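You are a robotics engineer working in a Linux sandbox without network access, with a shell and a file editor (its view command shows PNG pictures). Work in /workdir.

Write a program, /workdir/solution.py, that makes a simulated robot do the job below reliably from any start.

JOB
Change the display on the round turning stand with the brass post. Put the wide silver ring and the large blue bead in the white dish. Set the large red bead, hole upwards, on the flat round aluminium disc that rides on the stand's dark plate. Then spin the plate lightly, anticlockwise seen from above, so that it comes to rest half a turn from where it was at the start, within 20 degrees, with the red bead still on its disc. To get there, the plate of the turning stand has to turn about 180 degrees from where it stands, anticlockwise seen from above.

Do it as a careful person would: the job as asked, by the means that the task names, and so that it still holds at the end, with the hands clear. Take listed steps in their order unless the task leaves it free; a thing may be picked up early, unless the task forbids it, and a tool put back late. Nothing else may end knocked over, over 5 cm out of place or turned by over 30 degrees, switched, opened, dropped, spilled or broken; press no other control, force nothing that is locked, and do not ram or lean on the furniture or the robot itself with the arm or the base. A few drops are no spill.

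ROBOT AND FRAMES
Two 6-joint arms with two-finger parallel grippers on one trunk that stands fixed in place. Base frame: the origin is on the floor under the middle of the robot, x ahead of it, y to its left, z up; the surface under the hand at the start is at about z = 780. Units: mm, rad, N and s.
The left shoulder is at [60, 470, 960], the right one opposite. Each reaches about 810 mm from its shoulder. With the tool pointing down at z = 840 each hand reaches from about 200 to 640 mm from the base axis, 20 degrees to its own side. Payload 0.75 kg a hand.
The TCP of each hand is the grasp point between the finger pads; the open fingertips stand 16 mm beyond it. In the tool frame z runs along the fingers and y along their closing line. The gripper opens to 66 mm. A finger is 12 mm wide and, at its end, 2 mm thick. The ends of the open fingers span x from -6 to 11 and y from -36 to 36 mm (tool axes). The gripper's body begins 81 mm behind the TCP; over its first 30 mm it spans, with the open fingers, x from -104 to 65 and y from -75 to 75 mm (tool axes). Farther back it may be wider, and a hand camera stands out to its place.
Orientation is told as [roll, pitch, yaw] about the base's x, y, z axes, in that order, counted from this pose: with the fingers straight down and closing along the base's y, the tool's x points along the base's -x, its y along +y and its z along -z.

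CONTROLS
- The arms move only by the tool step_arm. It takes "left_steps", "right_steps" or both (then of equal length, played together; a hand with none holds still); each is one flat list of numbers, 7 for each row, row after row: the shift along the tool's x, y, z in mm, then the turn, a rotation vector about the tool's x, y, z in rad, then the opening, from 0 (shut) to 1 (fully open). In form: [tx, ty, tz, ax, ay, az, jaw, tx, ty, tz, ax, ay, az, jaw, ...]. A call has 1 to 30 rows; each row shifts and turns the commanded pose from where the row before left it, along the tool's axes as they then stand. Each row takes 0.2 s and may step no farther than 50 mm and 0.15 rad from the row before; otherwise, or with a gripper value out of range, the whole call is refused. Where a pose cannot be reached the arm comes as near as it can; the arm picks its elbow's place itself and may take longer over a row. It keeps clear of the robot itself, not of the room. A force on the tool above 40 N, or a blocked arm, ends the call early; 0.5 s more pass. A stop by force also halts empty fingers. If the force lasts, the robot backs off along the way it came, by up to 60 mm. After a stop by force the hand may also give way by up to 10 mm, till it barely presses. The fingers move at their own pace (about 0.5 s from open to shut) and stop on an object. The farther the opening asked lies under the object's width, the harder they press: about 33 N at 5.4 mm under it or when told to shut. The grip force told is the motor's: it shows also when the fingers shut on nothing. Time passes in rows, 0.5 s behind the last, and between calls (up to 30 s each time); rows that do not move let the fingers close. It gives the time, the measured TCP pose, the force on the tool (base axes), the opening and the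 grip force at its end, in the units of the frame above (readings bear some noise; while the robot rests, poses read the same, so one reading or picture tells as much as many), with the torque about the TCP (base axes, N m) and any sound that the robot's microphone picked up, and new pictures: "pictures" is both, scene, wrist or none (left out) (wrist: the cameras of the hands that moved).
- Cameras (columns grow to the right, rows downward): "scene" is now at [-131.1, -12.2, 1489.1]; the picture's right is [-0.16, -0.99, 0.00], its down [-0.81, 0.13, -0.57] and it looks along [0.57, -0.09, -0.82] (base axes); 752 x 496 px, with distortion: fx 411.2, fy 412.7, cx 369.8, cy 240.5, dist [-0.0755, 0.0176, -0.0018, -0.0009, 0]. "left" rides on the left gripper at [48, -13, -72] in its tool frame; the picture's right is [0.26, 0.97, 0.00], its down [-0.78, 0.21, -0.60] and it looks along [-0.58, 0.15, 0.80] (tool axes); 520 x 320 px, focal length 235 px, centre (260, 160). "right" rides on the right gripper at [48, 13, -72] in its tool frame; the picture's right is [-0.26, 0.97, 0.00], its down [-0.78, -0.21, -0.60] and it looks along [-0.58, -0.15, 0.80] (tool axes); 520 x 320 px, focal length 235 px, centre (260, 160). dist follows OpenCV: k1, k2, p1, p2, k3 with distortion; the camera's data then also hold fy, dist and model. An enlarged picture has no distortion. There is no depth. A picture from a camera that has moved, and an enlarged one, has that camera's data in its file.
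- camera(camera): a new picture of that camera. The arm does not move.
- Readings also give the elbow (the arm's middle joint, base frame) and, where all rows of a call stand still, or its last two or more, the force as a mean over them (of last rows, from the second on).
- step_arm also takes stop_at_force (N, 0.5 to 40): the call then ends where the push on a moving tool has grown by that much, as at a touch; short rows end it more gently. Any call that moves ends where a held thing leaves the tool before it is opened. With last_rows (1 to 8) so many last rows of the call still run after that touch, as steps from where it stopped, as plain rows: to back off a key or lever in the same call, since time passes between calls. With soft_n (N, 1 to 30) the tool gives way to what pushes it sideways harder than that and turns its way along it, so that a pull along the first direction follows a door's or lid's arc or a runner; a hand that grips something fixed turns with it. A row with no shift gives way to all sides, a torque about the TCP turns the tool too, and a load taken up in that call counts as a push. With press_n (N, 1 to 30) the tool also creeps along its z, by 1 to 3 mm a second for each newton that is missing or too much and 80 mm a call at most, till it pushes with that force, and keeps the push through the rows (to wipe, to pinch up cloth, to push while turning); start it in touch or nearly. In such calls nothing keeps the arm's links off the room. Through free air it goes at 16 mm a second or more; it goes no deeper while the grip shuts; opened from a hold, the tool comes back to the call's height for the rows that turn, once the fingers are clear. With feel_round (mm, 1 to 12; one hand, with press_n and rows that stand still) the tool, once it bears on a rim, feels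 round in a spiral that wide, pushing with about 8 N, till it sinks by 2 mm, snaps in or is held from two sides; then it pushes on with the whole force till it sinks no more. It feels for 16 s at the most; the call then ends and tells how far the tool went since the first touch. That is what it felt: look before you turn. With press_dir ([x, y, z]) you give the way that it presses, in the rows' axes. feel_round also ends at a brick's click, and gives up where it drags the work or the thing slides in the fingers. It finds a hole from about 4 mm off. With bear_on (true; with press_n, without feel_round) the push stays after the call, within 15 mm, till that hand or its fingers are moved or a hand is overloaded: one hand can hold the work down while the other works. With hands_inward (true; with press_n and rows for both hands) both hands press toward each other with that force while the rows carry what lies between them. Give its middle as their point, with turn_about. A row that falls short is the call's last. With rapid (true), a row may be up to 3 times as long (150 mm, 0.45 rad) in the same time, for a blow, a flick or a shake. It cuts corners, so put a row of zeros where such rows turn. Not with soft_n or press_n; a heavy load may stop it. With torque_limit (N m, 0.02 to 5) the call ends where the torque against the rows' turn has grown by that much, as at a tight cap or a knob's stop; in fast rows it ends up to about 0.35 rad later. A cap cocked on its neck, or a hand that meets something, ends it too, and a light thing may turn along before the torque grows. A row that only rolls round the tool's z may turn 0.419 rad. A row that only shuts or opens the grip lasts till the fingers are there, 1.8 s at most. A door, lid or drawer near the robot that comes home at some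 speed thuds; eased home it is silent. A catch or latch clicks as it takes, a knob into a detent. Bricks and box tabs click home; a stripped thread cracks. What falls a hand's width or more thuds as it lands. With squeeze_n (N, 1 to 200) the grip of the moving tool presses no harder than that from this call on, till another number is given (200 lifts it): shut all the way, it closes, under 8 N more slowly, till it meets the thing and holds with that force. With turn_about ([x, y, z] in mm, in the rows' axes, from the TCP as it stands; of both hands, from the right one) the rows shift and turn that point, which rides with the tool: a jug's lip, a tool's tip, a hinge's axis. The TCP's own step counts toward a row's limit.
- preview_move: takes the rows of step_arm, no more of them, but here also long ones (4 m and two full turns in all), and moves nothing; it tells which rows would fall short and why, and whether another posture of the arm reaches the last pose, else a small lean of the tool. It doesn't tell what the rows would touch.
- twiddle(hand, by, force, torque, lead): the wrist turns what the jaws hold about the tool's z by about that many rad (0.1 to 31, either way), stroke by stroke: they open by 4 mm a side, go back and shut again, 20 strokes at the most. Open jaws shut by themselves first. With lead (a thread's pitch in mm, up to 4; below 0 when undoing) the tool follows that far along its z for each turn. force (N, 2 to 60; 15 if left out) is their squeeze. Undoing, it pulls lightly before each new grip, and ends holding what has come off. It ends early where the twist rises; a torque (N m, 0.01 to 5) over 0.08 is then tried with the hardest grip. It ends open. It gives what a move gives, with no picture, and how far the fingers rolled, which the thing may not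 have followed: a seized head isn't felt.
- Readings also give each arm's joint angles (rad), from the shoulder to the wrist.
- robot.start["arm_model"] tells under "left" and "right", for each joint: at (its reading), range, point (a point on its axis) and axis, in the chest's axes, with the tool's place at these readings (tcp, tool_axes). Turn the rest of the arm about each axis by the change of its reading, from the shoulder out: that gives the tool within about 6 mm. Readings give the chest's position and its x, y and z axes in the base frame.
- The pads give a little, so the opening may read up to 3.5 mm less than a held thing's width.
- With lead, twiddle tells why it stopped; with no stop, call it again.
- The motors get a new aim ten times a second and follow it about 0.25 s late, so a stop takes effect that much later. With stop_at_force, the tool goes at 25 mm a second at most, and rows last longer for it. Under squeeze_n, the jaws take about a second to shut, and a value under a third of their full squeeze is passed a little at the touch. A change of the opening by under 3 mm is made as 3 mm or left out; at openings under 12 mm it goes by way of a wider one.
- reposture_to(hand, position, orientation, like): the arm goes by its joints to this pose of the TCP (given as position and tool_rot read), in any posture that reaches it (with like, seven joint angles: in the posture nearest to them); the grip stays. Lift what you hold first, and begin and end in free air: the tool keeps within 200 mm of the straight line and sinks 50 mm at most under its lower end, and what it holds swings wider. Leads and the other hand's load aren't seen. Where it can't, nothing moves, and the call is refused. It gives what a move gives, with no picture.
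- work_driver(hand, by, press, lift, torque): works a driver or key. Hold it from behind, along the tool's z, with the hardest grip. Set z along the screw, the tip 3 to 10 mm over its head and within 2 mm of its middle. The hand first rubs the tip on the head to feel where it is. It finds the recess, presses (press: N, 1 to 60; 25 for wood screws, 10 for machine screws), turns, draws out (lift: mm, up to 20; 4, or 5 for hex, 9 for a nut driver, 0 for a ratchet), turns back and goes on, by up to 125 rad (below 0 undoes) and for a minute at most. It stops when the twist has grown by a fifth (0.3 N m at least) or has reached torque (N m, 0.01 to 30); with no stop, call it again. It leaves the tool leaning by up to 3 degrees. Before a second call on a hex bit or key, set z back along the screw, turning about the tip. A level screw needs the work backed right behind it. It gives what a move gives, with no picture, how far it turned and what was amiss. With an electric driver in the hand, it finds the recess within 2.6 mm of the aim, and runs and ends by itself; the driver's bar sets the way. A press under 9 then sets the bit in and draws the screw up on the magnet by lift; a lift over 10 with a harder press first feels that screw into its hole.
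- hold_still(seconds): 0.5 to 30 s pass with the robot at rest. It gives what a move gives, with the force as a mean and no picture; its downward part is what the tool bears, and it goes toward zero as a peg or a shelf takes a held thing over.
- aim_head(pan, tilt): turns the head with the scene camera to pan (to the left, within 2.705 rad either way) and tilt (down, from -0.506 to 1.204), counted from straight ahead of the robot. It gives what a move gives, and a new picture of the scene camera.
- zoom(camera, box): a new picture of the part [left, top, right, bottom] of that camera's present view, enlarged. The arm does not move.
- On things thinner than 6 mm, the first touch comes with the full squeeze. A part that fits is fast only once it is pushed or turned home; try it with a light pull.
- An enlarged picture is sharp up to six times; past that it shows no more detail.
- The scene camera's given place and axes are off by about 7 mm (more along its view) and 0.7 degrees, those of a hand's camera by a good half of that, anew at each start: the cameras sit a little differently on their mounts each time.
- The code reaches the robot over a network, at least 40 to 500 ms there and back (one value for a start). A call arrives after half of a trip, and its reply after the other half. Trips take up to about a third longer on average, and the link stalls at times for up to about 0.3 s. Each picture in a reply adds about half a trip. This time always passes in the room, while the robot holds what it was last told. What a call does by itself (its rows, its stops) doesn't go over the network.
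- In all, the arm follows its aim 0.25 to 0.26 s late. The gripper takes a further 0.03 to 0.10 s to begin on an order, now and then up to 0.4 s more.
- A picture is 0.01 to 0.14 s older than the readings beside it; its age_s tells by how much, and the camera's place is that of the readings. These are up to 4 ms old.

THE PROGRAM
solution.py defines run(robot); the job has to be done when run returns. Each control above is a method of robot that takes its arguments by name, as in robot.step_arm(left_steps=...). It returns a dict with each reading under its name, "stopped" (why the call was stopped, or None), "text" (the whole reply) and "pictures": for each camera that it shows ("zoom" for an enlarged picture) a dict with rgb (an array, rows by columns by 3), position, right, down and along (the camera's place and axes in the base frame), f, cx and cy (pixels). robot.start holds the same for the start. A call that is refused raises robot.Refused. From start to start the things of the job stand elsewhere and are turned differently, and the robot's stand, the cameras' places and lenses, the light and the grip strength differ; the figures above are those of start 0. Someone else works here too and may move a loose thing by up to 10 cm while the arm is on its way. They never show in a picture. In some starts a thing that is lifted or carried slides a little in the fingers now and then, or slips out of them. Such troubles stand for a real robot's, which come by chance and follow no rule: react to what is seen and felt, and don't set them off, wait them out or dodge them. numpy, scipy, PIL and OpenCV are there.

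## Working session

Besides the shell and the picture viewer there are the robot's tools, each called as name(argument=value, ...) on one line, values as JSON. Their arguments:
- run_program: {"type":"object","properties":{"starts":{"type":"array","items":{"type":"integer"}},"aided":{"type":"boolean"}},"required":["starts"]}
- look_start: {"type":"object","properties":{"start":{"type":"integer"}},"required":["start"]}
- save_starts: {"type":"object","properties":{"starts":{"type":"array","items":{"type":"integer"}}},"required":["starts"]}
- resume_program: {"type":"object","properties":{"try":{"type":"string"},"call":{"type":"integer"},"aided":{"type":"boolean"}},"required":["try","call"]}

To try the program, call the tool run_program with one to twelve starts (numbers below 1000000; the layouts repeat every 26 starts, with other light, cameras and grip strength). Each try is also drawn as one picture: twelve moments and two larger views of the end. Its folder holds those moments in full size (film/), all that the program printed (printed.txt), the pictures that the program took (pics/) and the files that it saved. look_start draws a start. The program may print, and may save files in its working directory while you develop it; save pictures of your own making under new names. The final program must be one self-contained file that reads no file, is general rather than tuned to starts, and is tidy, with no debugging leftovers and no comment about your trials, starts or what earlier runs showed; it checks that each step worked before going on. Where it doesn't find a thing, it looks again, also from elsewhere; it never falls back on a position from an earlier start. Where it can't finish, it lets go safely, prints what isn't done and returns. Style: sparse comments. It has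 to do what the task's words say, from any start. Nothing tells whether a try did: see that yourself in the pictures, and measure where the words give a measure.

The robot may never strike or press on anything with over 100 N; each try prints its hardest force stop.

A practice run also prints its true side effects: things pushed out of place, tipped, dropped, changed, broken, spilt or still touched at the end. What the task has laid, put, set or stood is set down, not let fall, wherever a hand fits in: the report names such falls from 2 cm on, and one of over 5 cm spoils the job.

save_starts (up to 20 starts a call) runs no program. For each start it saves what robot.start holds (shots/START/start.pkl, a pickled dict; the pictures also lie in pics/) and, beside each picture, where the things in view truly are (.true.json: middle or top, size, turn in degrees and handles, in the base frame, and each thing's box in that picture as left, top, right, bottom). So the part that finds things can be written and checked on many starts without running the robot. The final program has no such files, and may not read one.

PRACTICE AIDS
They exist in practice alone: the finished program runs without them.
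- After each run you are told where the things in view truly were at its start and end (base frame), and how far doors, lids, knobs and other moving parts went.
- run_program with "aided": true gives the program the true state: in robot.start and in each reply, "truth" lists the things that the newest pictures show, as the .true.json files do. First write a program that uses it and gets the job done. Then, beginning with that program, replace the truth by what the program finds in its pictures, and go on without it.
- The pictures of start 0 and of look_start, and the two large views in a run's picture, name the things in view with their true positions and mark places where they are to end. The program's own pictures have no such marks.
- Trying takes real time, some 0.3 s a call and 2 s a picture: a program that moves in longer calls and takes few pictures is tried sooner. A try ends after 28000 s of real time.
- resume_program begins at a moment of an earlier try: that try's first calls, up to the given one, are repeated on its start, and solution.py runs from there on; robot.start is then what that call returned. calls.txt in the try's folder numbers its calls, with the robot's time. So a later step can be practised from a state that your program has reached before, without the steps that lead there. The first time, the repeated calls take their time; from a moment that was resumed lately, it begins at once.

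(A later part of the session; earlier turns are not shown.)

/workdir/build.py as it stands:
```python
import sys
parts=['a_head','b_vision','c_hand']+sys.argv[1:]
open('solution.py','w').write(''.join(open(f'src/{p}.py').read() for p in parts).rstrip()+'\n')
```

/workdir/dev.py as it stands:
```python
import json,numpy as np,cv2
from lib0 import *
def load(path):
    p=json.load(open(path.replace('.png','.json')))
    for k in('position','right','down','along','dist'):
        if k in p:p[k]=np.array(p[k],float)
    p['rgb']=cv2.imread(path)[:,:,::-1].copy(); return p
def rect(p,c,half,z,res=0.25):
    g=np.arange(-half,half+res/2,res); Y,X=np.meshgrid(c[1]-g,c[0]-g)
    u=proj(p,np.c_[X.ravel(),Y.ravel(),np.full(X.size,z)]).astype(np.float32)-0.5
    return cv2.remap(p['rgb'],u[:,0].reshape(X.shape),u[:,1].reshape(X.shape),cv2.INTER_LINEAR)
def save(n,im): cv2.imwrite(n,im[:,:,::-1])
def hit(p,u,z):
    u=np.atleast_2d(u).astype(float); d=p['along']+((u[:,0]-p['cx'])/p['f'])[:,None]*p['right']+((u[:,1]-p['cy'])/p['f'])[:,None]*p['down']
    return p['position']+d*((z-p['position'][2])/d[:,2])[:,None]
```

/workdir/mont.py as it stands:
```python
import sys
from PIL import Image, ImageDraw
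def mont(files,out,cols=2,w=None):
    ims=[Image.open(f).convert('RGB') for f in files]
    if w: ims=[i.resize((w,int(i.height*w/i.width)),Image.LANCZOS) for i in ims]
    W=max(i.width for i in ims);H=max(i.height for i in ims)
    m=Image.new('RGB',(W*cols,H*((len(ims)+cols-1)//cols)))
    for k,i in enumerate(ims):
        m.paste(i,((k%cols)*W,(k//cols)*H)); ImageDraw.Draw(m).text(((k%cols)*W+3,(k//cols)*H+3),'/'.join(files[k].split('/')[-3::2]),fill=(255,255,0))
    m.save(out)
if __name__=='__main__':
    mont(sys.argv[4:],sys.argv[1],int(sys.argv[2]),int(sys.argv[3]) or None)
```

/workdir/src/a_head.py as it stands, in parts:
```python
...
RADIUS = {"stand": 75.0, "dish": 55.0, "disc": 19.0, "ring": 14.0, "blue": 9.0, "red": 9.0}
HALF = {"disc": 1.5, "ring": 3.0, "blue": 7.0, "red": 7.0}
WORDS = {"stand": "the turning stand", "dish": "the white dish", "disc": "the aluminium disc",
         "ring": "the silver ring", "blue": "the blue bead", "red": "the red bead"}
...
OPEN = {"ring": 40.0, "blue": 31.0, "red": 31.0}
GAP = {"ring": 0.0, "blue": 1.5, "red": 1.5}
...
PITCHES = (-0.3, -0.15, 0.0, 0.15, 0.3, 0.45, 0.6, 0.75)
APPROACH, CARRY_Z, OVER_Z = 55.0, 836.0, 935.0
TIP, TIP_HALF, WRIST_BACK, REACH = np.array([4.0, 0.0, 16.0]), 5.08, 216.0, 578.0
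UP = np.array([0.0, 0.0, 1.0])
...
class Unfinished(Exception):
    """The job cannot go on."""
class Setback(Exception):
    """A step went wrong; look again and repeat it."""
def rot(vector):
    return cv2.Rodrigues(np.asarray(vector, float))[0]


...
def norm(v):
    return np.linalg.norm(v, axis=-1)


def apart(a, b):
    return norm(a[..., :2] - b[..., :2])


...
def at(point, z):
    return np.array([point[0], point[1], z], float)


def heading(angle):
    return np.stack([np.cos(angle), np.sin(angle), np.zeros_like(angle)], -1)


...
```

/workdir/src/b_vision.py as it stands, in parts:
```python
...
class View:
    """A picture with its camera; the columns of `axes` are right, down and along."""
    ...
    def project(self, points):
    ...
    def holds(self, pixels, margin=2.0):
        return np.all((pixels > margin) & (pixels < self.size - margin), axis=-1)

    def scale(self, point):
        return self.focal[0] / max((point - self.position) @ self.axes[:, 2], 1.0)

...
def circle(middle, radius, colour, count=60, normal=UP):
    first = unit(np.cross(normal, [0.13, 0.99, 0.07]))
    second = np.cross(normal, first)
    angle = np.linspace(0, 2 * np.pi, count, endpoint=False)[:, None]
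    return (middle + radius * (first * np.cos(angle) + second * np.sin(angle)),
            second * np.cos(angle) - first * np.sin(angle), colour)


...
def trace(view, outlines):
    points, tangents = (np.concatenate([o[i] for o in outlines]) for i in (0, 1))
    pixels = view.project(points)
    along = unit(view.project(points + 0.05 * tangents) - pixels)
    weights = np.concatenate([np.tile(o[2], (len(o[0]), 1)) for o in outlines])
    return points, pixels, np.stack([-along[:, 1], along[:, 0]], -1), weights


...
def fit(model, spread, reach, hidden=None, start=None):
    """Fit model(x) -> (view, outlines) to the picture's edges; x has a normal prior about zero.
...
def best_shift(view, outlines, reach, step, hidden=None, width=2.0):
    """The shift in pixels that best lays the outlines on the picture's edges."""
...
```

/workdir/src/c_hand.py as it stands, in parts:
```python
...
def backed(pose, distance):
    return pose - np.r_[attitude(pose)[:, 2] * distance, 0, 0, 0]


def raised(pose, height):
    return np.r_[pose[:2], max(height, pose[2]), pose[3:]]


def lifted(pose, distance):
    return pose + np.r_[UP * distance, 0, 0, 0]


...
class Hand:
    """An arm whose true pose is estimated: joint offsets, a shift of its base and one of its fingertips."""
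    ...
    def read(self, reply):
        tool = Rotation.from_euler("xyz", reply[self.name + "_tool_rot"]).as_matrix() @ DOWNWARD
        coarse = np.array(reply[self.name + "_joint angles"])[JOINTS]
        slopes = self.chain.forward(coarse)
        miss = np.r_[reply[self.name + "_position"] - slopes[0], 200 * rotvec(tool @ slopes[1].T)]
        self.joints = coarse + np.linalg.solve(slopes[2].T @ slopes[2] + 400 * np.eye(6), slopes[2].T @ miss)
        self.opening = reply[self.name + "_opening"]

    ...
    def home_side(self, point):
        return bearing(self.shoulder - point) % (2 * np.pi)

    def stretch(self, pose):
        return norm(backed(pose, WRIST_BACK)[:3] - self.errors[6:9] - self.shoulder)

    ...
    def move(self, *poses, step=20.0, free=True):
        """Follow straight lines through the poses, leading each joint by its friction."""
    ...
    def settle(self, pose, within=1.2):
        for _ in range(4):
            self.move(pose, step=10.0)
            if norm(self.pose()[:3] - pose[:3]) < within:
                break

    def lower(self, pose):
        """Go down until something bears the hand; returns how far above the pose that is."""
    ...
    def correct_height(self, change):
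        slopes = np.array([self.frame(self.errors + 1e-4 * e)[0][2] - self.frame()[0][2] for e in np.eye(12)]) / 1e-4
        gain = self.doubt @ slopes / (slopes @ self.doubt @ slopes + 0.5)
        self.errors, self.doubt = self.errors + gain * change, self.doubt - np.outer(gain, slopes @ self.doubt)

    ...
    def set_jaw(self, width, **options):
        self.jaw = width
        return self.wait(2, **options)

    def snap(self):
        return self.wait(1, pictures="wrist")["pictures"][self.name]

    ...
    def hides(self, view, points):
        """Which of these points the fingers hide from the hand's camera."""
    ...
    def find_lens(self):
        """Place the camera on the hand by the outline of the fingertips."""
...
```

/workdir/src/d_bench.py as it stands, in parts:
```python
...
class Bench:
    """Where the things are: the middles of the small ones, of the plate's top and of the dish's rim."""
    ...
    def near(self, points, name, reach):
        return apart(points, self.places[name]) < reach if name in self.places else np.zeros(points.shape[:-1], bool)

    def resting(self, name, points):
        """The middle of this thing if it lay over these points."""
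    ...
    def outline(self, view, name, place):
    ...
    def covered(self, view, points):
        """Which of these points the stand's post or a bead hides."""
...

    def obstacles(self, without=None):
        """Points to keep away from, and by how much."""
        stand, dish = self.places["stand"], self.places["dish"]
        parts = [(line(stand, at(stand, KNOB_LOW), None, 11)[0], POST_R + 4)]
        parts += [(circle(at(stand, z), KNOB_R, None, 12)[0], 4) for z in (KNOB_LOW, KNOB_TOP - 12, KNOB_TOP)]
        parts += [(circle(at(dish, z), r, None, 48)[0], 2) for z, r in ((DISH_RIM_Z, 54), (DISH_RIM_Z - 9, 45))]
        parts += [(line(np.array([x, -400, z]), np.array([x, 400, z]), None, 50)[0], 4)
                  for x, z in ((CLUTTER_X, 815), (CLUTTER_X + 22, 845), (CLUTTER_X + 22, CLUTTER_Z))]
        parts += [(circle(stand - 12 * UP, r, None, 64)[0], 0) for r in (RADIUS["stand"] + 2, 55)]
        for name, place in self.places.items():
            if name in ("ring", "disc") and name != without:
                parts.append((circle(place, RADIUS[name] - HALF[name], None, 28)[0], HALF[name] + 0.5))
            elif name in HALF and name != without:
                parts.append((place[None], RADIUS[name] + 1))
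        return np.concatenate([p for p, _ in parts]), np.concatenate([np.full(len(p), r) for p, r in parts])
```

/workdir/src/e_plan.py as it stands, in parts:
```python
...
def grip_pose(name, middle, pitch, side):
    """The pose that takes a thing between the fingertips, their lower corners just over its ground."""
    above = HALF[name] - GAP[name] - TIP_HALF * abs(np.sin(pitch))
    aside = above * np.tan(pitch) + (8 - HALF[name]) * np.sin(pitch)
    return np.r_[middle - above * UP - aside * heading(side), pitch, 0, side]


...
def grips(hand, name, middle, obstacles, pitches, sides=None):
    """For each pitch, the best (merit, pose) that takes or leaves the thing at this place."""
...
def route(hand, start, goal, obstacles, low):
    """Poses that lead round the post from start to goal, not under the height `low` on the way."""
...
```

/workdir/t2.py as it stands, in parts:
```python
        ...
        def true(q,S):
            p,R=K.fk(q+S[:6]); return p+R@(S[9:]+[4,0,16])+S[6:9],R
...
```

```bash
cd /workdir; cat > src/f_job.py <<'EOF'

# ---------------------------------------------------------------- the job

class Job:
    def __init__(self, robot):
        self.robot, self.bench = robot, Bench(robot)
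        self.places = self.bench.places
        self.hands = [Hand(robot, name) for name in ("left", "right")]

    def park(self, hand):
        pose, goal = hand.pose(), np.array([280, 340 * hand.sign, 960, 0.3, 0, np.pi])
        if norm(pose[:3] - goal[:3]) < 30:
            return
        if pose[2] < OVER_Z and "dish" in self.places:
            self.travel(hand, goal, CARRY_Z + 15)
        else:
            hand.move(goal, step=35.0)

    def travel(self, hand, goal, low):
        hand.move(*route(hand, hand.pose(), goal, self.bench.obstacles(hand.held), low), step=22.0 if hand.held else 32.0)

    def look(self, hand, target, leeway=8.0):
        """Fit the hand's errors and the target's place to a picture of the hand's camera; True if it shows the target."""
        picture, root, bench = hand.snap(), np.linalg.cholesky(hand.doubt), self.bench
        view = hand.view(picture)

        def hidden(seen_by, points):
            return hand.hides(seen_by, points) | bench.covered(seen_by, points)

        def shown(name):
            points, pixels = trace(view, bench.outline(view, name, self.places[name]))[:2]
            return np.sum(view.holds(pixels) & ((points - view.position) @ view.axes[:, 2] > 30)) > 12

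        names = [target] + [name for name in self.places if name != target and name != hand.held and shown(name)]
        spread = np.r_[np.ones(12), np.repeat([0.3 if n == "stand" else 3.0 if n == target else 1.5 for n in names], 2)]

        def model(x):
            seen_by = hand.view(picture, hand.errors + root @ x[:12])
            places = [self.places[name] + at(shift, 0) for name, shift in zip(names, x[12:].reshape(-1, 2))]
            return seen_by, [o for name, place in zip(names, places) for o in bench.outline(seen_by, name, place)]

        def spot(x):
            return model(x)[0].project(self.places[target] + at(x[12:], 0))

        own, x = len(bench.outline(view, target, self.places[target])), np.zeros(len(spread))
        slopes = np.stack([(spot(0.01 * s) - spot(x)) / 0.01 for s in np.diag(spread)], 1)
        reach = leeway * view.scale(self.places[target])
        shift = best_shift(view, model(x)[1][:own], reach, max(reach / 16, 1.0), hidden, 2.5)
        x = spread * (slopes.T @ np.linalg.solve(slopes @ slopes.T + np.eye(2), shift))
        x, covariance, counts = fit(model, spread, 8, hidden, x)
        agree, visible = counts[:own].sum(axis=0)
        self.trace_look(hand, target, model, x, names, counts, hidden)
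        if agree < max(0.5 * visible, 12):
            return False
        hand.errors, hand.doubt = hand.errors + root @ x[:12], root @ covariance[:12, :12] @ root.T
        if target != "stand":
            self.places[target] = self.places[target] + at(x[12:], 0)
        return True

    def orient(self, hand):
        """Learn the arm's errors from two views of the stand."""
        stand = self.places["stand"]
        if not hand.lens_known:
            hand.find_lens()
        hand.jaw, home, seen = 66.0, hand.home_side(stand), 0
        for turn, height in ((0.0, OVER_Z), (0.7 * hand.sign, OVER_Z - 25), (-0.6 * hand.sign, OVER_Z - 10)):
            pose = np.r_[at(stand + 85 * heading(home + turn), height), 0.15, 0, home + turn]
            while hand.stretch(pose) > REACH - 15:
                pose = pose + np.r_[5 * heading(home), 0.015, 0, 0]
            hand.move(pose, step=32.0)
            seen += self.look(hand, "stand", 15.0 if seen else 50.0)
            if seen == 2:
                hand.oriented = True
                return
        raise Setback("the hand's camera does not find the stand")

    def pick(self, hand, name, pose):
        def aim():
            return grip_pose(name, self.places[name], pose[3], pose[5])

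        def confirm():
            if not self.look(hand, name):
                raise Setback(WORDS[name] + " is not where it was")

        if not hand.oriented:
            self.orient(hand)
        hand.jaw = OPEN[name]
        self.travel(hand, backed(aim(), APPROACH), CARRY_Z + 15)
        confirm()
        hand.move(backed(aim(), 26), step=10.0)
        confirm()
        for _ in range(4):
            hand.settle(lifted(aim(), 7))
            height = hand.lower(lifted(aim(), -GAP[name]))
            if height > HALF[name] + 2:
                raise Setback("a finger came down on something")
            hand.correct_height(-height)
            confirm()
            miss = (hand.pose() - aim())[:3] @ rot(UP * pose[5])
            self.note("touch", height, miss)
            if abs(miss[0]) < 2.0 and abs(miss[1]) < 3.0:
                break
        hand.move(at_height(hand.pose(), aim()[2]))
        hand.set_jaw(0.0, squeeze_n=20)
        self.note("closed", hand.opening, (hand.pose() - aim())[:3])
        if abs(hand.opening - 2 * RADIUS[name] + 1) > 3.5:
            raise Setback("the fingers missed " + WORDS[name])
        hand.held = name
        hand.move(lifted(hand.pose(), 22), step=8.0)
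        self.check_hold(hand)
        del self.places[name]

    def check_hold(self, hand):
        if hand.opening < 2 * RADIUS[hand.held] - 5:
            raise Setback(WORDS[hand.held] + " slipped out")

    def place(self, hand, base, spot, pose):
        """Set the held thing down at `spot`, which moves along with the thing `base`."""
        name, offset = hand.held, spot - self.places[base]

        def aim():
            return grip_pose(name, self.places[base] + offset, pose[3], pose[5])

        self.travel(hand, raised(lifted(aim(), 16), CARRY_Z), CARRY_Z)
        self.check_hold(hand)
        if not self.look(hand, base):
            self.note("base not seen")
        hand.settle(lifted(aim(), 8))
        self.look(hand, base, 4.0)
        hand.settle(lifted(aim(), 6), 2.0)
        self.check_hold(hand)
        height = hand.lower(aim())
        self.note("set", height, (hand.pose() - aim())[:3])
        hand.move(hand.pose())
        self.places[name] = self.places[base] + offset
        self.let_go(hand)

    def let_go(self, hand):
        width, hand.held = OPEN.get(hand.held, max(hand.jaw, 31.0)), None
        hand.set_jaw(width)
        hand.move(backed(hand.pose(), 35), step=10.0)

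    def plan(self, name):
        """The best way to move this thing on: hand, grip pose, what to set it on, where, and the pose for that."""
        places, obstacles, options = self.places, self.bench.obstacles(name), []
        if name == "red":
            goals = [("disc", places["disc"])]
        else:
            goals = [("dish", places["dish"] + 14 * heading(a)) for a in np.radians(np.arange(0, 360, 45))]
        relays = [("stand", places["stand"] + 118 * heading(a)) for a in np.radians(np.arange(105, 256, 25))]
        relays = [(base, spot) for base, spot in relays if self.bench.bare(spot)]
        for hand in self.hands:
            takes = grips(hand, name, places[name], obstacles, PITCHES)
            for base, spot in goals + relays * bool(self.bench.near(places[name], "stand", RADIUS["stand"])):
                spot = self.bench.resting(name, spot)
                leaves = grips(hand, name, spot, self.bench.obstacles(name, base), list(takes))
                for pitch, (merit, pose) in leaves.items():
                    merit = min(merit, takes[pitch][0]) + 0.1 * (merit + takes[pitch][0])
                    if base == "stand":
                        merit -= 5 + 0.02 * apart(spot, places["dish"])
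                    options.append((merit, hand, takes[pitch][1], base, spot, pose))
        if not options:
            raise Unfinished("no hand can take " + WORDS[name])
        return max(options, key=lambda option: option[0])[1:]

    def in_place(self, name):
        base, reach = ("disc", 9) if name == "red" else ("dish", 40)
        return name in self.places and self.bench.near(self.places[name], base, reach)

    def rearrange(self):
        for _ in range(14):
            self.survey()
            waiting = [name for name in ("ring", "blue", "red") if not self.in_place(name)]
            if not waiting:
                return
            hand, take, base, spot, leave = self.plan(waiting[0])
            self.note("plan", waiting[0], hand.name, take, base, leave)
            try:
                self.pick(hand, waiting[0], take)
                self.place(hand, base, spot, leave)
            except Setback as setback:
                print("Trying again:", setback)
                self.let_go(hand)
            self.park(hand)
        raise Unfinished("too many tries went wrong")

EOF
python - <<'EOF'
s=open('/workdir/src/c_hand.py').read()
s=s.replace('''def raised(pose, height):
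    return np.r_[pose[:2], max(height, pose[2]), pose[3:]]
''','''def at_height(pose, height):
    return np.r_[pose[:2], height, pose[3:]]


def raised(pose, height):
    return at_height(pose, max(height, pose[2]))
''')
open('/workdir/src/c_hand.py','w').write(s)
s=open('/workdir/src/d_bench.py').read()
s=s.replace("def obstacles(self, without=None):","def obstacles(self, *without):").replace("name != without","name not in without")
s+='''    def bare(self, point):
        return point[0] > 255 and all(apart(point, p) > RADIUS[n] + 28 for n, p in self.places.items())

'''
open('/workdir/src/d_bench.py','w').write(s)
EOF
cat > src/x_dbg.py <<'EOF'

import pickle
NAMES={'wide silver ring':'ring','large blue ceramic bead':'blue','large red ceramic bead':'red','aluminium pendant blank':'disc','trinket dish':'dish','plate of the turning stand':'stand'}
np.set_printoptions(precision=2,suppress=True,linewidth=200)
COUNT=itertools.count()
def trace_look(self,hand,target,model,x,names,counts,hidden):
    k=next(COUNT); v,o=model(x); v0,_=model(0*x)
    P,U,_,_=trace(v,o); hid=hidden(v,P); im=cv2.resize(v.rgb[:,:,::-1],None,fx=1.5,fy=1.5)
    for u,h in zip(U,hid):
        if np.abs(u).max()<2000: cv2.circle(im,(int(u[0]*1.5),int(u[1]*1.5)),1,(0,0,255) if h else (0,200,0),-1)
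    cv2.putText(im,f'{k} {target}',(5,20),0,0.7,(0,128,255),2); cv2.imwrite(f'look{k:02d}.jpg',im)
    own=len(self.bench.outline(v,target,self.places[target]))
    print(' look',k,target,counts[:own].sum(0),'rest',counts[own:].sum(0),'cam',v.position-v0.position,'tgt',x[12:14])
Job.trace_look=trace_look
Job.note=lambda self,*a: print('*',*[round(float(v),2) if isinstance(v,(float,np.floating)) else v for v in a])
EOF
cat > src/x_aid.py <<'EOF'

SHOTS=[]
def survey(self):
    r=self.robot.aim_head(pan=0.0,tilt=0.95)
    T={NAMES[t['name']]:t for t in r['truth'] if t['name'] in NAMES}
    self.truth={**getattr(self,'truth',{}),**T}
    v=View(r['pictures']['scene']); pics=[v.picture]
    for c,half in (((370,-170,790),190),((370,130,790),190),(self.truth['stand']['centre'],100)):
        u=v.project(np.array(c,float)); w=half*v.scale(np.array(c,float))
        z=self.robot.zoom(camera='scene',box=[float(t) for t in (u[0]-w,u[1]-w*.8,u[0]+w,u[1]+w*.8)]); pics.append(z['pictures']['zoom'])
        self.truth.update({NAMES[t['name']]:t for t in z.get('truth',[]) if t['name'] in NAMES})
    SHOTS.append((pics,dict(self.truth))); pickle.dump(SHOTS,open('scene.pkl','wb'))
    self.places.clear()
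    for n in RADIUS:
        if n in self.truth: self.places[n]=self.bench.resting(n,np.array(self.truth[n]['centre']))
    print('TRUE',{n:(t['centre'],t.get('tilt',t.get('now'))) for n,t in self.truth.items()})
Job.survey=survey
def run(robot):
    job=Job(robot)
    for h in job.hands: job.park(h)
    job.rearrange()
EOF
python build.py d_bench e_plan f_job x_dbg x_aid
```

```text
(no output)
```

run_program(starts=[0], aided=true)

```text
start 0: the program crashed; ended at 241 s after 136 calls; force stops 0; side effects: none; picture: runs/011_start0/film.png
truly, at the start (base frame, mm): wide silver ring middle [397.0, 33.0, 815.0], turned 145.0 degrees; trinket dish middle [385.0, 229.0, 792.0], turned -16.0 degrees; large blue ceramic bead middle [416.0, -17.0, 819.0], turned -19.0 degrees; large red ceramic bead middle [308.0, -96.0, 787.0], turned 121.0 degrees; aluminium pendant blank middle [321.0, 24.0, 813.0], turned 33.0 degrees; plate of the turning stand middle [360.0, 0.0, 813.0], turned to -0.0 degrees (shut 0.0, open 360.0); turning display stand middle [360.0, 0.0, 790.0], turned -90.0 degrees; start key of the UV lamp middle [565.0, 125.0, 869.0], slid to -0.0 (shut 0.0, open 2.0); tray of the UV lamp middle [565.0, 165.0, 802.0], slid to 0.0 (shut 0.0, open 92.0); UV resin lamp middle [595.0, 165.0, 824.0], turned -90.0 degrees; mould of pink resin gel middle [505.0, 300.0, 788.0], turned -90.0 degrees; silver flower link middle [559.0, -202.0, 789.0], turned -114.0 degrees; silver flower link middle [558.0, -215.0, 787.0], turned -48.0 degrees; spool of rust brown waxed thread middle [610.0, -255.0, 805.0], turned -90.0 degrees; bead box middle [630.0, -300.0, 805.0], turned -90.0 degrees; lever of the embossing press middle [577.0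, 452.0, 1015.0], turned to -0.0 degrees (shut 0.0, open 76.0)
truly, at the end (base frame, mm): wide silver ring middle [397.0, 33.0, 815.0], turned 145.0 degrees; trinket dish middle [385.0, 229.0, 792.0], turned -16.0 degrees; large blue ceramic bead middle [416.0, -17.0, 819.0], turned -19.0 degrees; large red ceramic bead middle [308.0, -96.0, 787.0], turned 121.0 degrees; aluminium pendant blank middle [321.0, 24.0, 813.0], turned 33.0 degrees; plate of the turning stand middle [360.0, 0.0, 813.0], turned to -0.0 degrees (shut 0.0, open 360.0); mould of pink resin gel middle [505.0, 300.0, 788.0], turned -90.0 degrees; lever of the embossing press middle [577.0, 452.0, 1015.0], turned to -0.0 degrees (shut 0.0, open 76.0); brass bangle middle [330.0, -600.0, 784.0], turned -90.0 degrees; ram of the press middle [575.0, 490.0, 927.0], slid to -0.0 (shut 0.0, open 40.0); silver flower link middle [558.0, -215.0, 787.0], turned -48.0 degrees; spool of purple and white waxed thread middle [611.0, -356.0, 805.0], turned -90.0 degrees; start key of the UV lamp middle [565.0, 125.0, 869.0], slid to -0.0 (shut 0.0, open 2.0); tray of the UV lamp middle [565.0, 165.0, 802.0], slid to 0.0 (shut 0.0, open 92.0); spool of rust brown waxed thread middle [610.0, -255.0, 805.0], turned -90.0 degrees; UV resin lamp middle [595.0, 165.0, 824.0], turned -90.0 degrees
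truly, parts that move: plate of the turning stand turns from 0 (shut) to 360 (open) degrees: -0 at the start, -0 to -0 on the way, -0 at the end; start key of the UV lamp slides from 0 (shut) to 2 (open) mm: -0 at the start, -0 to -0 on the way, -0 at the end; tray of the UV lamp slides from 0 (shut) to 92 (open) mm: 0 at the start, 0 to 0 on the way, 0 at the end; lever of the embossing press turns from 0 (shut) to 76 (open) degrees: -0 at the start, -0 to -0 on the way, -0 at the end; ram of the press slides from 0 (shut) to 40 (open) mm: -0 at the start, -0 to -0 on the way, -0 at the end
 rest [151 162] cam [ 1.28  0.5  -1.02] tgt [-1.   -1.47]
 look 12 ring [39 80] rest [131 142] cam [ 0.46 -0.49 -0.42] tgt [0.39 1.21]
Trying again: the silver ring is not where it was
TRUE {'ring': ([397.0, 33.0, 815.0], 0), 'dish': ([385.0, 229.0, 792.0], 0), 'blue': ([416.0, -17.0, 819.0], 0), 'red': ([308.0, -96.0, 787.0], 0), 'disc': ([321.0, 24.0, 813.0], 0), 'stand': ([360.0, 0.0, 813.0], -0.0)}
* plan ring left [396.75  31.07 813.5    0.3    0.     1.44] dish [396.45 217.94 786.5    0.3    0.     2.5 ]
 look 13 ring [37 80] rest [155 164] cam [ 0.12 -0.04  0.01] tgt [-0.51 -0.25]
Trying again: the silver ring is not where it was
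TRUE {'ring': ([397.0, 33.0, 815.0], 0), 'dish': ([385.0, 229.0, 792.0], 0), 'blue': ([416.0, -17.0, 819.0], 0), 'red': ([308.0, -96.0, 787.0], 0), 'disc': ([321.0, 24.0, 813.0], 0), 'stand': ([360.0, 0.0, 813.0], -0.0)}
* plan ring left [396.75  31.07 813.5    0.3    0.     1.44] dish [396.45 217.94 786.5    0.3    0.     2.5 ]
 look 14 ring [25 80] rest [156 162] cam [ 0.18  0.07 -0.08] tgt [-0.66 -2.42]
Trying again: the silver ring is not where it was
TRUE {'ring': ([397.0, 33.0, 815.0], 0), 'dish': ([385.0, 229.0, 792.0], 0), 'blue': ([416.0, -17.0, 819.0], 0), 'red': ([308.0, -96.0, 787.0], 0), 'disc': ([321.0, 24.0, 813.0], 0), 'stand': ([360.0, 0.0, 813.0], -0.0)}
* plan ring left [396.75  31.07 813.5    0.3    0.     1.44] dish [396.45 217.94 786.5    0.3    0.     2.5 ]
 look 15 ring [39 80] rest [158 164] cam [ 0.15 -0.18 -0.07] tgt [-0.51 -0.5 ]
Trying again: the silver ring is not where it was
TRUE {'ring': ([397.0, 33.0, 815.0], 0), 'dish': ([385.0, 229.0, 792.0], 0), 'blue': ([416.0, -17.0, 819.0], 0), 'red': ([308.0, -96.0, 787.0], 0), 'disc': ([321.0, 24.0, 813.0], 0), 'stand': ([360.0, 0.0, 813.0], -0.0)}
* plan ring left [396.75  31.07 813.5    0.3    0.     1.44] dish [396.45 217.94 786.5    0.3    0.     2.5 ]
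 look 16 ring [39 80] rest [154 163] cam [ 0.16 -0.16 -0.17] tgt [-0.41 -0.43]
Trying again: the silver ring is not where it was
Traceback (most recent call last):
  File "solution.py", line 838, in run
    job.rearrange()
    ~~~~~~~~~~~~~^^
  File "solution.py", line 801, in rearrange
    raise Unfinished("too many tries went wrong")
<run_path>.Unfinished: too many tries went wrong
```

```bash
cd /workdir; cat runs/011_start0/printed.txt; ls runs/011_start0
```

```text
TRUE {'ring': ([397.0, 33.0, 815.0], 0), 'dish': ([385.0, 229.0, 792.0], 0), 'blue': ([416.0, -17.0, 819.0], 0), 'red': ([308.0, -96.0, 787.0], 0), 'disc': ([321.0, 24.0, 813.0], 0), 'stand': ([360.0, 0.0, 813.0], -0.0)}
* plan ring left [396.75  31.07 813.5    0.3    0.     1.44] dish [396.45 217.94 786.5    0.3    0.     2.5 ]
 look 0 stand [122 135] rest [182 198] cam [-5.81  0.35  8.01] tgt [-0.01 -0.02]
 look 1 stand [126 127] rest [222 235] cam [ 1.42  0.21 -0.66] tgt [-0.04  0.13]
 look 2 ring [34 80] rest [155 162] cam [ 1.38  0.45 -1.23] tgt [-0.6  -0.78]
Trying again: the silver ring is not where it was
TRUE {'ring': ([397.0, 33.0, 815.0], 0), 'dish': ([385.0, 229.0, 792.0], 0), 'blue': ([416.0, -17.0, 819.0], 0), 'red': ([308.0, -96.0, 787.0], 0), 'disc': ([321.0, 24.0, 813.0], 0), 'stand': ([360.0, 0.0, 813.0], -0.0)}
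* plan ring left [396.75  31.07 813.5    0.3    0.     1.44] dish [396.45 217.94 786.5    0.3    0.     2.5 ]
 look 3 ring [35 80] rest [152 161] cam [ 1.39  0.33 -1.03] tgt [-0.52 -0.54]
Trying again: the silver ring is not where it was
TRUE {'ring': ([397.0, 33.0, 815.0], 0), 'dish': ([385.0, 229.0, 792.0], 0), 'blue': ([416.0, -17.0, 819.0], 0), 'red': ([308.0, -96.0, 787.0], 0), 'disc': ([321.0, 24.0, 813.0], 0), 'stand': ([360.0, 0.0, 813.0], -0.0)}
* plan ring left [396.75  31.07 813.5    0.3    0.     1.44] dish [396.45 217.94 786.5    0.3    0.     2.5 ]
 look 4 ring [29 80] rest [155 161] cam [ 1.26  0.61 -1.07] tgt [-0.64 -0.89]
Trying again: the silver ring is not where it was
TRUE {'ring': ([397.0, 33.0, 815.0], 0), 'dish': ([385.0, 229.0, 792.0], 0), 'blue': ([416.0, -17.0, 819.0], 0), 'red': ([308.0, -96.0, 787.0], 0), 'disc': ([321.0, 24.0, 813.0], 0), 'stand': ([360.0, 0.0, 813.0], -0.0)}
* plan ring left [396.75  31.07 813.5    0.3    0.     1.44] dish [396.45 217.94 786.5    0.3    0.     2.5 ]
 look 5 ring [35 80] rest [156 162] cam [ 1.5   0.41 -1.17] tgt [-0.4 -0.4]
Trying again: the silver ring is not where it was
TRUE {'ring': ([397.0, 33.0, 815.0], 0), 'dish': ([385.0, 229.0, 792.0], 0), 'blue': ([416.0, -17.0, 819.0], 0), 'red': ([308.0, -96.0, 787.0], 0), 'disc': ([321.0, 24.0, 813.0], 0), 'stand': ([360.0, 0.0, 813.0], -0.0)}
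* plan ring left [396.75  31.07 813.5    0.3    0.     1.44] dish [396.45 217.94 786.5    0.3    0.     2.5 ]
 look 6 ring [28 80] rest [156 163] cam [ 1.37  0.47 -1.29] tgt [-0.6  -0.77]
Trying again: the silver ring is not where it was
TRUE {'ring': ([397.0, 33.0, 815.0], 0), 'dish': ([385.0, 229.0, 792.0], 0), 'blue': ([416.0, -17.0, 819.0], 0), 'red': ([308.0, -96.0, 787.0], 0), 'disc': ([321.0, 24.0, 813.0], 0), 'stand': ([360.0, 0.0, 813.0], -0.0)}
* plan ring left [396.75  31.07 813.5    0.3    0.     1.44] dish [396.45 217.94 786.5    0.3    0.     2.5 ]
 look 7 ring [36 80] rest [157 163] cam [ 1.41  0.52 -1.1 ] tgt [-0.24 -0.58]
Trying again: the silver ring is not where it was
TRUE {'ring': ([397.0, 33.0, 815.0], 0), 'dish': ([385.0, 229.0, 792.0], 0), 'blue': ([416.0, -17.0, 819.0], 0), 'red': ([308.0, -96.0, 787.0], 0), 'disc': ([321.0, 24.0, 813.0], 0), 'stand': ([360.0, 0.0, 813.0], -0.0)}
* plan ring left [396.75  31.07 813.5    0.3    0.     1.44] dish [396.45 217.94 786.5    0.3    0.     2.5 ]
 look 8 ring [27 80] rest [157 163] cam [ 1.54  0.48 -1.06] tgt [-0.54 -0.45]
Trying again: the silver ring is not where it was
TRUE {'ring': ([397.0, 33.0, 815.0], 0), 'dish': ([385.0, 229.0, 792.0], 0), 'blue': ([416.0, -17.0, 819.0], 0), 'red': ([308.0, -96.0, 787.0], 0), 'disc': ([321.0, 24.0, 813.0], 0), 'stand': ([360.0, 0.0, 813.0], -0.0)}
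* plan ring left [396.75  31.07 813.5    0.3    0.     1.44] dish [396.45 217.94 786.5    0.3    0.     2.5 ]
 look 9 ring [39 80] rest [158 162] cam [ 1.26  0.55 -1.27] tgt [-0.44 -0.64]
Trying again: the silver ring is not where it was
TRUE {'ring': ([397.0, 33.0, 815.0], 0), 'dish': ([385.0, 229.0, 792.0], 0), 'blue': ([416.0, -17.0, 819.0], 0), 'red': ([308.0, -96.0, 787.0], 0), 'disc': ([321.0, 24.0, 813.0], 0), 'stand': ([360.0, 0.0, 813.0], -0.0)}
* plan ring left [396.75  31.07 813.5    0.3    0.     1.44] dish [396.45 217.94 786.5    0.3    0.     2.5 ]
 look 10 ring [33 80] rest [156 162] cam [ 1.26  0.43 -1.1 ] tgt [-0.38 -0.34]
Trying again: the silver ring is not where it was
TRUE {'ring': ([397.0, 33.0, 815.0], 0), 'dish': ([385.0, 229.0, 792.0], 0), 'blue': ([416.0, -17.0, 819.0], 0), 'red': ([308.0, -96.0, 787.0], 0), 'disc': ([321.0, 24.0, 813.0], 0), 'stand': ([360.0, 0.0, 813.0], -0.0)}
* plan ring left [396.75  31.07 813.5    0.3    0.     1.44] dish [396.45 217.94 786.5    0.3    0.     2.5 ]
 look 11 ring [43 80] rest [151 162] cam [ 1.28  0.5  -1.02] tgt [-1.   -1.47]
 look 12 ring [39 80] rest [131 142] cam [ 0.46 -0.49 -0.42] tgt [0.39 1.21]
Trying again: the silver ring is not where it was
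TRUE {'ring': ([397.0, 33.0, 815.0], 0), 'dish': ([385.0, 229.0, 792.0], 0), 'blue': ([416.0, -17.0, 819.0], 0), 'red': ([308.0, -96.0, 787.0], 0), 'disc': ([321.0, 24.0, 813.0], 0), 'stand': ([360.0, 0.0, 813.0], -0.0)}
* plan ring left [396.75  31.07 813.5    0.3    0.     1.44] dish [396.45 217.94 786.5    0.3    0.     2.5 ]
 look 13 ring [37 80] rest [155 164] cam [ 0.12 -0.04  0.01] tgt [-0.51 -0.25]
Trying again: the silver ring is not where it was
TRUE {'ring': ([397.0, 33.0, 815.0], 0), 'dish': ([385.0, 229.0, 792.0], 0), 'blue': ([416.0, -17.0, 819.0], 0), 'red': ([308.0, -96.0, 787.0], 0), 'disc': ([321.0, 24.0, 813.0], 0), 'stand': ([360.0, 0.0, 813.0], -0.0)}
* plan ring left [396.75  31.07 813.5    0.3    0.     1.44] dish [396.45 217.94 786.5    0.3    0.     2.5 ]
 look 14 ring [25 80] rest [156 162] cam [ 0.18  0.07 -0.08] tgt [-0.66 -2.42]
Trying again: the silver ring is not where it was
TRUE {'ring': ([397.0, 33.0, 815.0], 0), 'dish': ([385.0, 229.0, 792.0], 0), 'blue': ([416.0, -17.0, 819.0], 0), 'red': ([308.0, -96.0, 787.0], 0), 'disc': ([321.0, 24.0, 813.0], 0), 'stand': ([360.0, 0.0, 813.0], -0.0)}
* plan ring left [396.75  31.07 813.5    0.3    0.     1.44] dish [396.45 217.94 786.5    0.3    0.     2.5 ]
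 look 15 ring [39 80] rest [158 164] cam [ 0.15 -0.18 -0.07] tgt [-0.51 -0.5 ]
Trying again: the silver ring is not where it was
TRUE {'ring': ([397.0, 33.0, 815.0], 0), 'dish': ([385.0, 229.0, 792.0], 0), 'blue': ([416.0, -17.0, 819.0], 0), 'red': ([308.0, -96.0, 787.0], 0), 'disc': ([321.0, 24.0, 813.0], 0), 'stand': ([360.0, 0.0, 813.0], -0.0)}
* plan ring left [396.75  31.07 813.5    0.3    0.     1.44] dish [396.45 217.94 786.5    0.3    0.     2.5 ]
 look 16 ring [39 80] rest [154 163] cam [ 0.16 -0.16 -0.17] tgt [-0.41 -0.43]
Trying again: the silver ring is not where it was
Traceback (most recent call last):
  File "solution.py", line 838, in run
    job.rearrange()
    ~~~~~~~~~~~~~^^
  File "solution.py", line 801, in rearrange
    raise Unfinished("too many tries went wrong")
<run_path>.Unfinished: too many tries went wrong
calls.txt
film
film.png
look00.jpg
look01.jpg
look02.jpg
look03.jpg
look04.jpg
look05.jpg
look06.jpg
look07.jpg
look08.jpg
look09.jpg
look10.jpg
look11.jpg
look12.jpg
look13.jpg
look14.jpg
look15.jpg
look16.jpg
pics
printed.txt
scene.pkl
solution.py
```

```bash
cd /workdir; r=runs/011_start0; python mont.py pics/m.png 2 0 $r/look00.jpg $r/look01.jpg $r/look02.jpg $r/look12.jpg; ls $r/pics | head -30
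```

```text
000_left.json
000_left.png
000_right.json
000_right.png
000_scene.json
000_scene.png
004_scene.json
004_scene.png
005_zoom.json
005_zoom.png
006_zoom.json
006_zoom.png
007_zoom.json
007_zoom.png
009_zoom.json
009_zoom.png
012_left.json
012_left.png
014_left.json
014_left.png
017_left.json
017_left.png
022_scene.json
022_scene.png
023_zoom.json
023_zoom.png
024_zoom.json
024_zoom.png
025_zoom.json
025_zoom.png
```

View /workdir/pics/m.png

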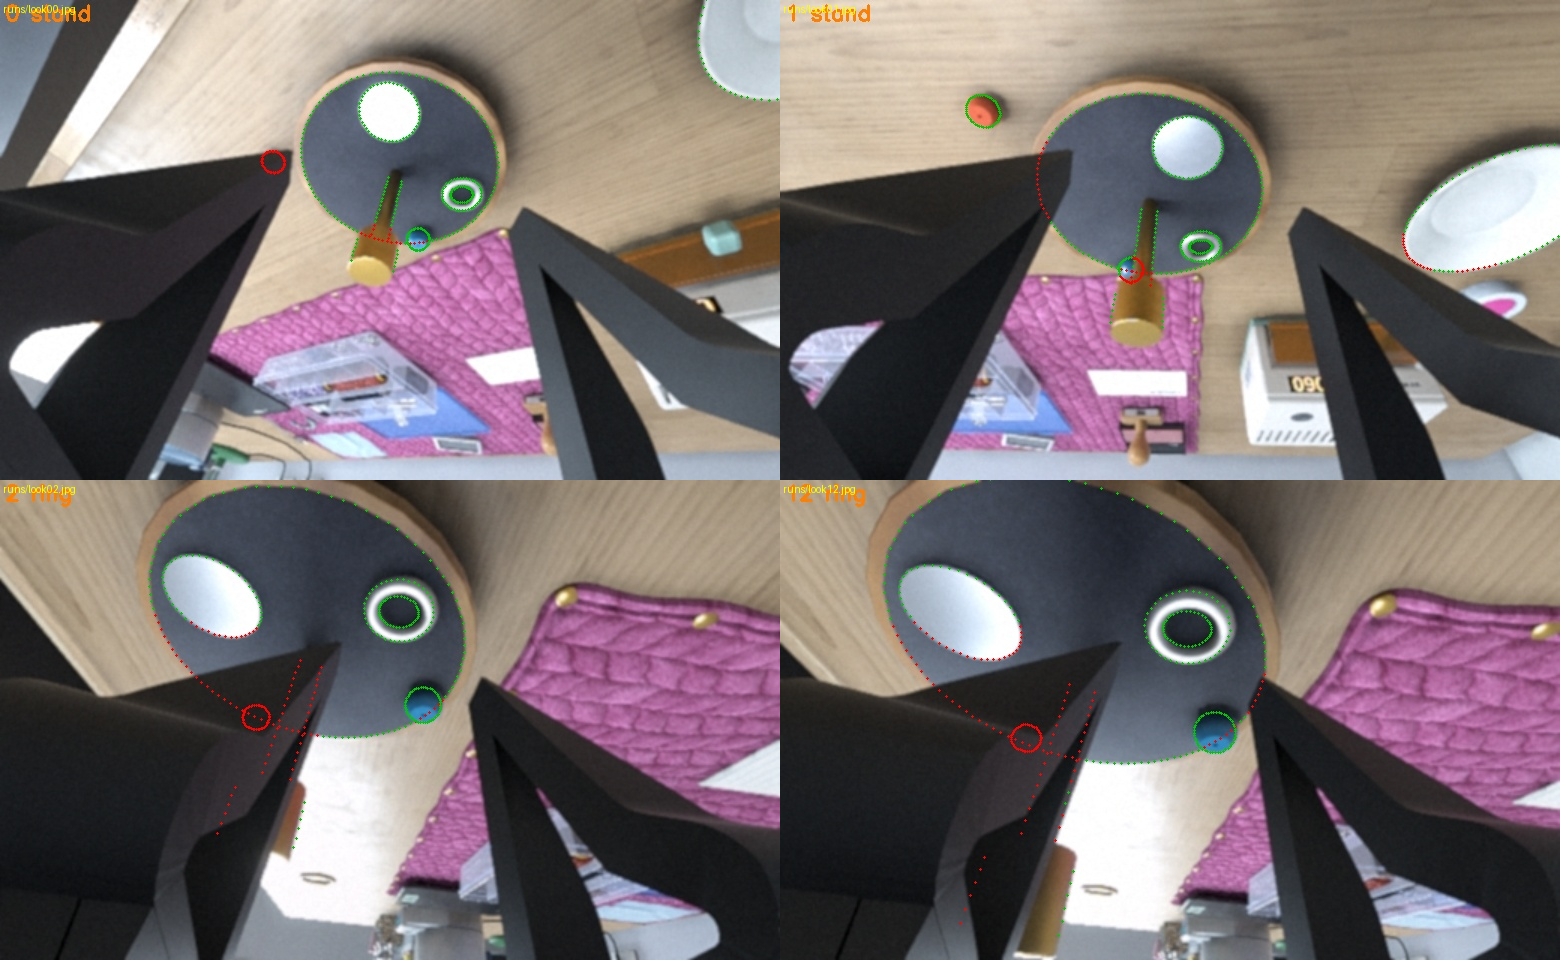

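```bash
cd /workdir; python - <<'EOF'
import pickle,numpy as np,cv2,glob
import solution as S
from dev import *
tiles=[]
def crop(p,c,half=26):
    v=S.View(p); u=v.project(np.array(c,float)); w=int(half*v.scale(np.array(c,float)))
    M=np.array([[130/w,0,130-u[0]*130/w],[0,130/w,130-u[1]*130/w]])
    return cv2.warpAffine(p['rgb'],M,(260,260),flags=cv2.INTER_CUBIC)
for s,c in((0,(397,33,815)),(4,(380,48,815)),(6,None)):
    if c is None:
        c=[t['centre'] for t in json.load(open('shots/6/pics/000_scene.true.json'))['things'] if 'wide' in t['name']][0]
    fs=sorted(glob.glob(f'runs/006_start{s}/pics/*.png'))
    n=0
    for f in fs:
        p=load(f); v=S.View(p); u=v.project(np.array(c,float))
        if '000_' in f or not v.holds(u,20) or v.scale(np.array(c,float))<1.2 or v.scale(np.array(c,float))>4.5: continue
        if n<6: tiles.append(crop(p,c,34)); n+=1
    tiles+= [np.zeros((260,260,3),np.uint8)]*(6-n)
save('pics/m.png',np.vstack([np.hstack(tiles[i:i+6]) for i in range(0,18,6)]))
EOF
```

```text
(no output)
```

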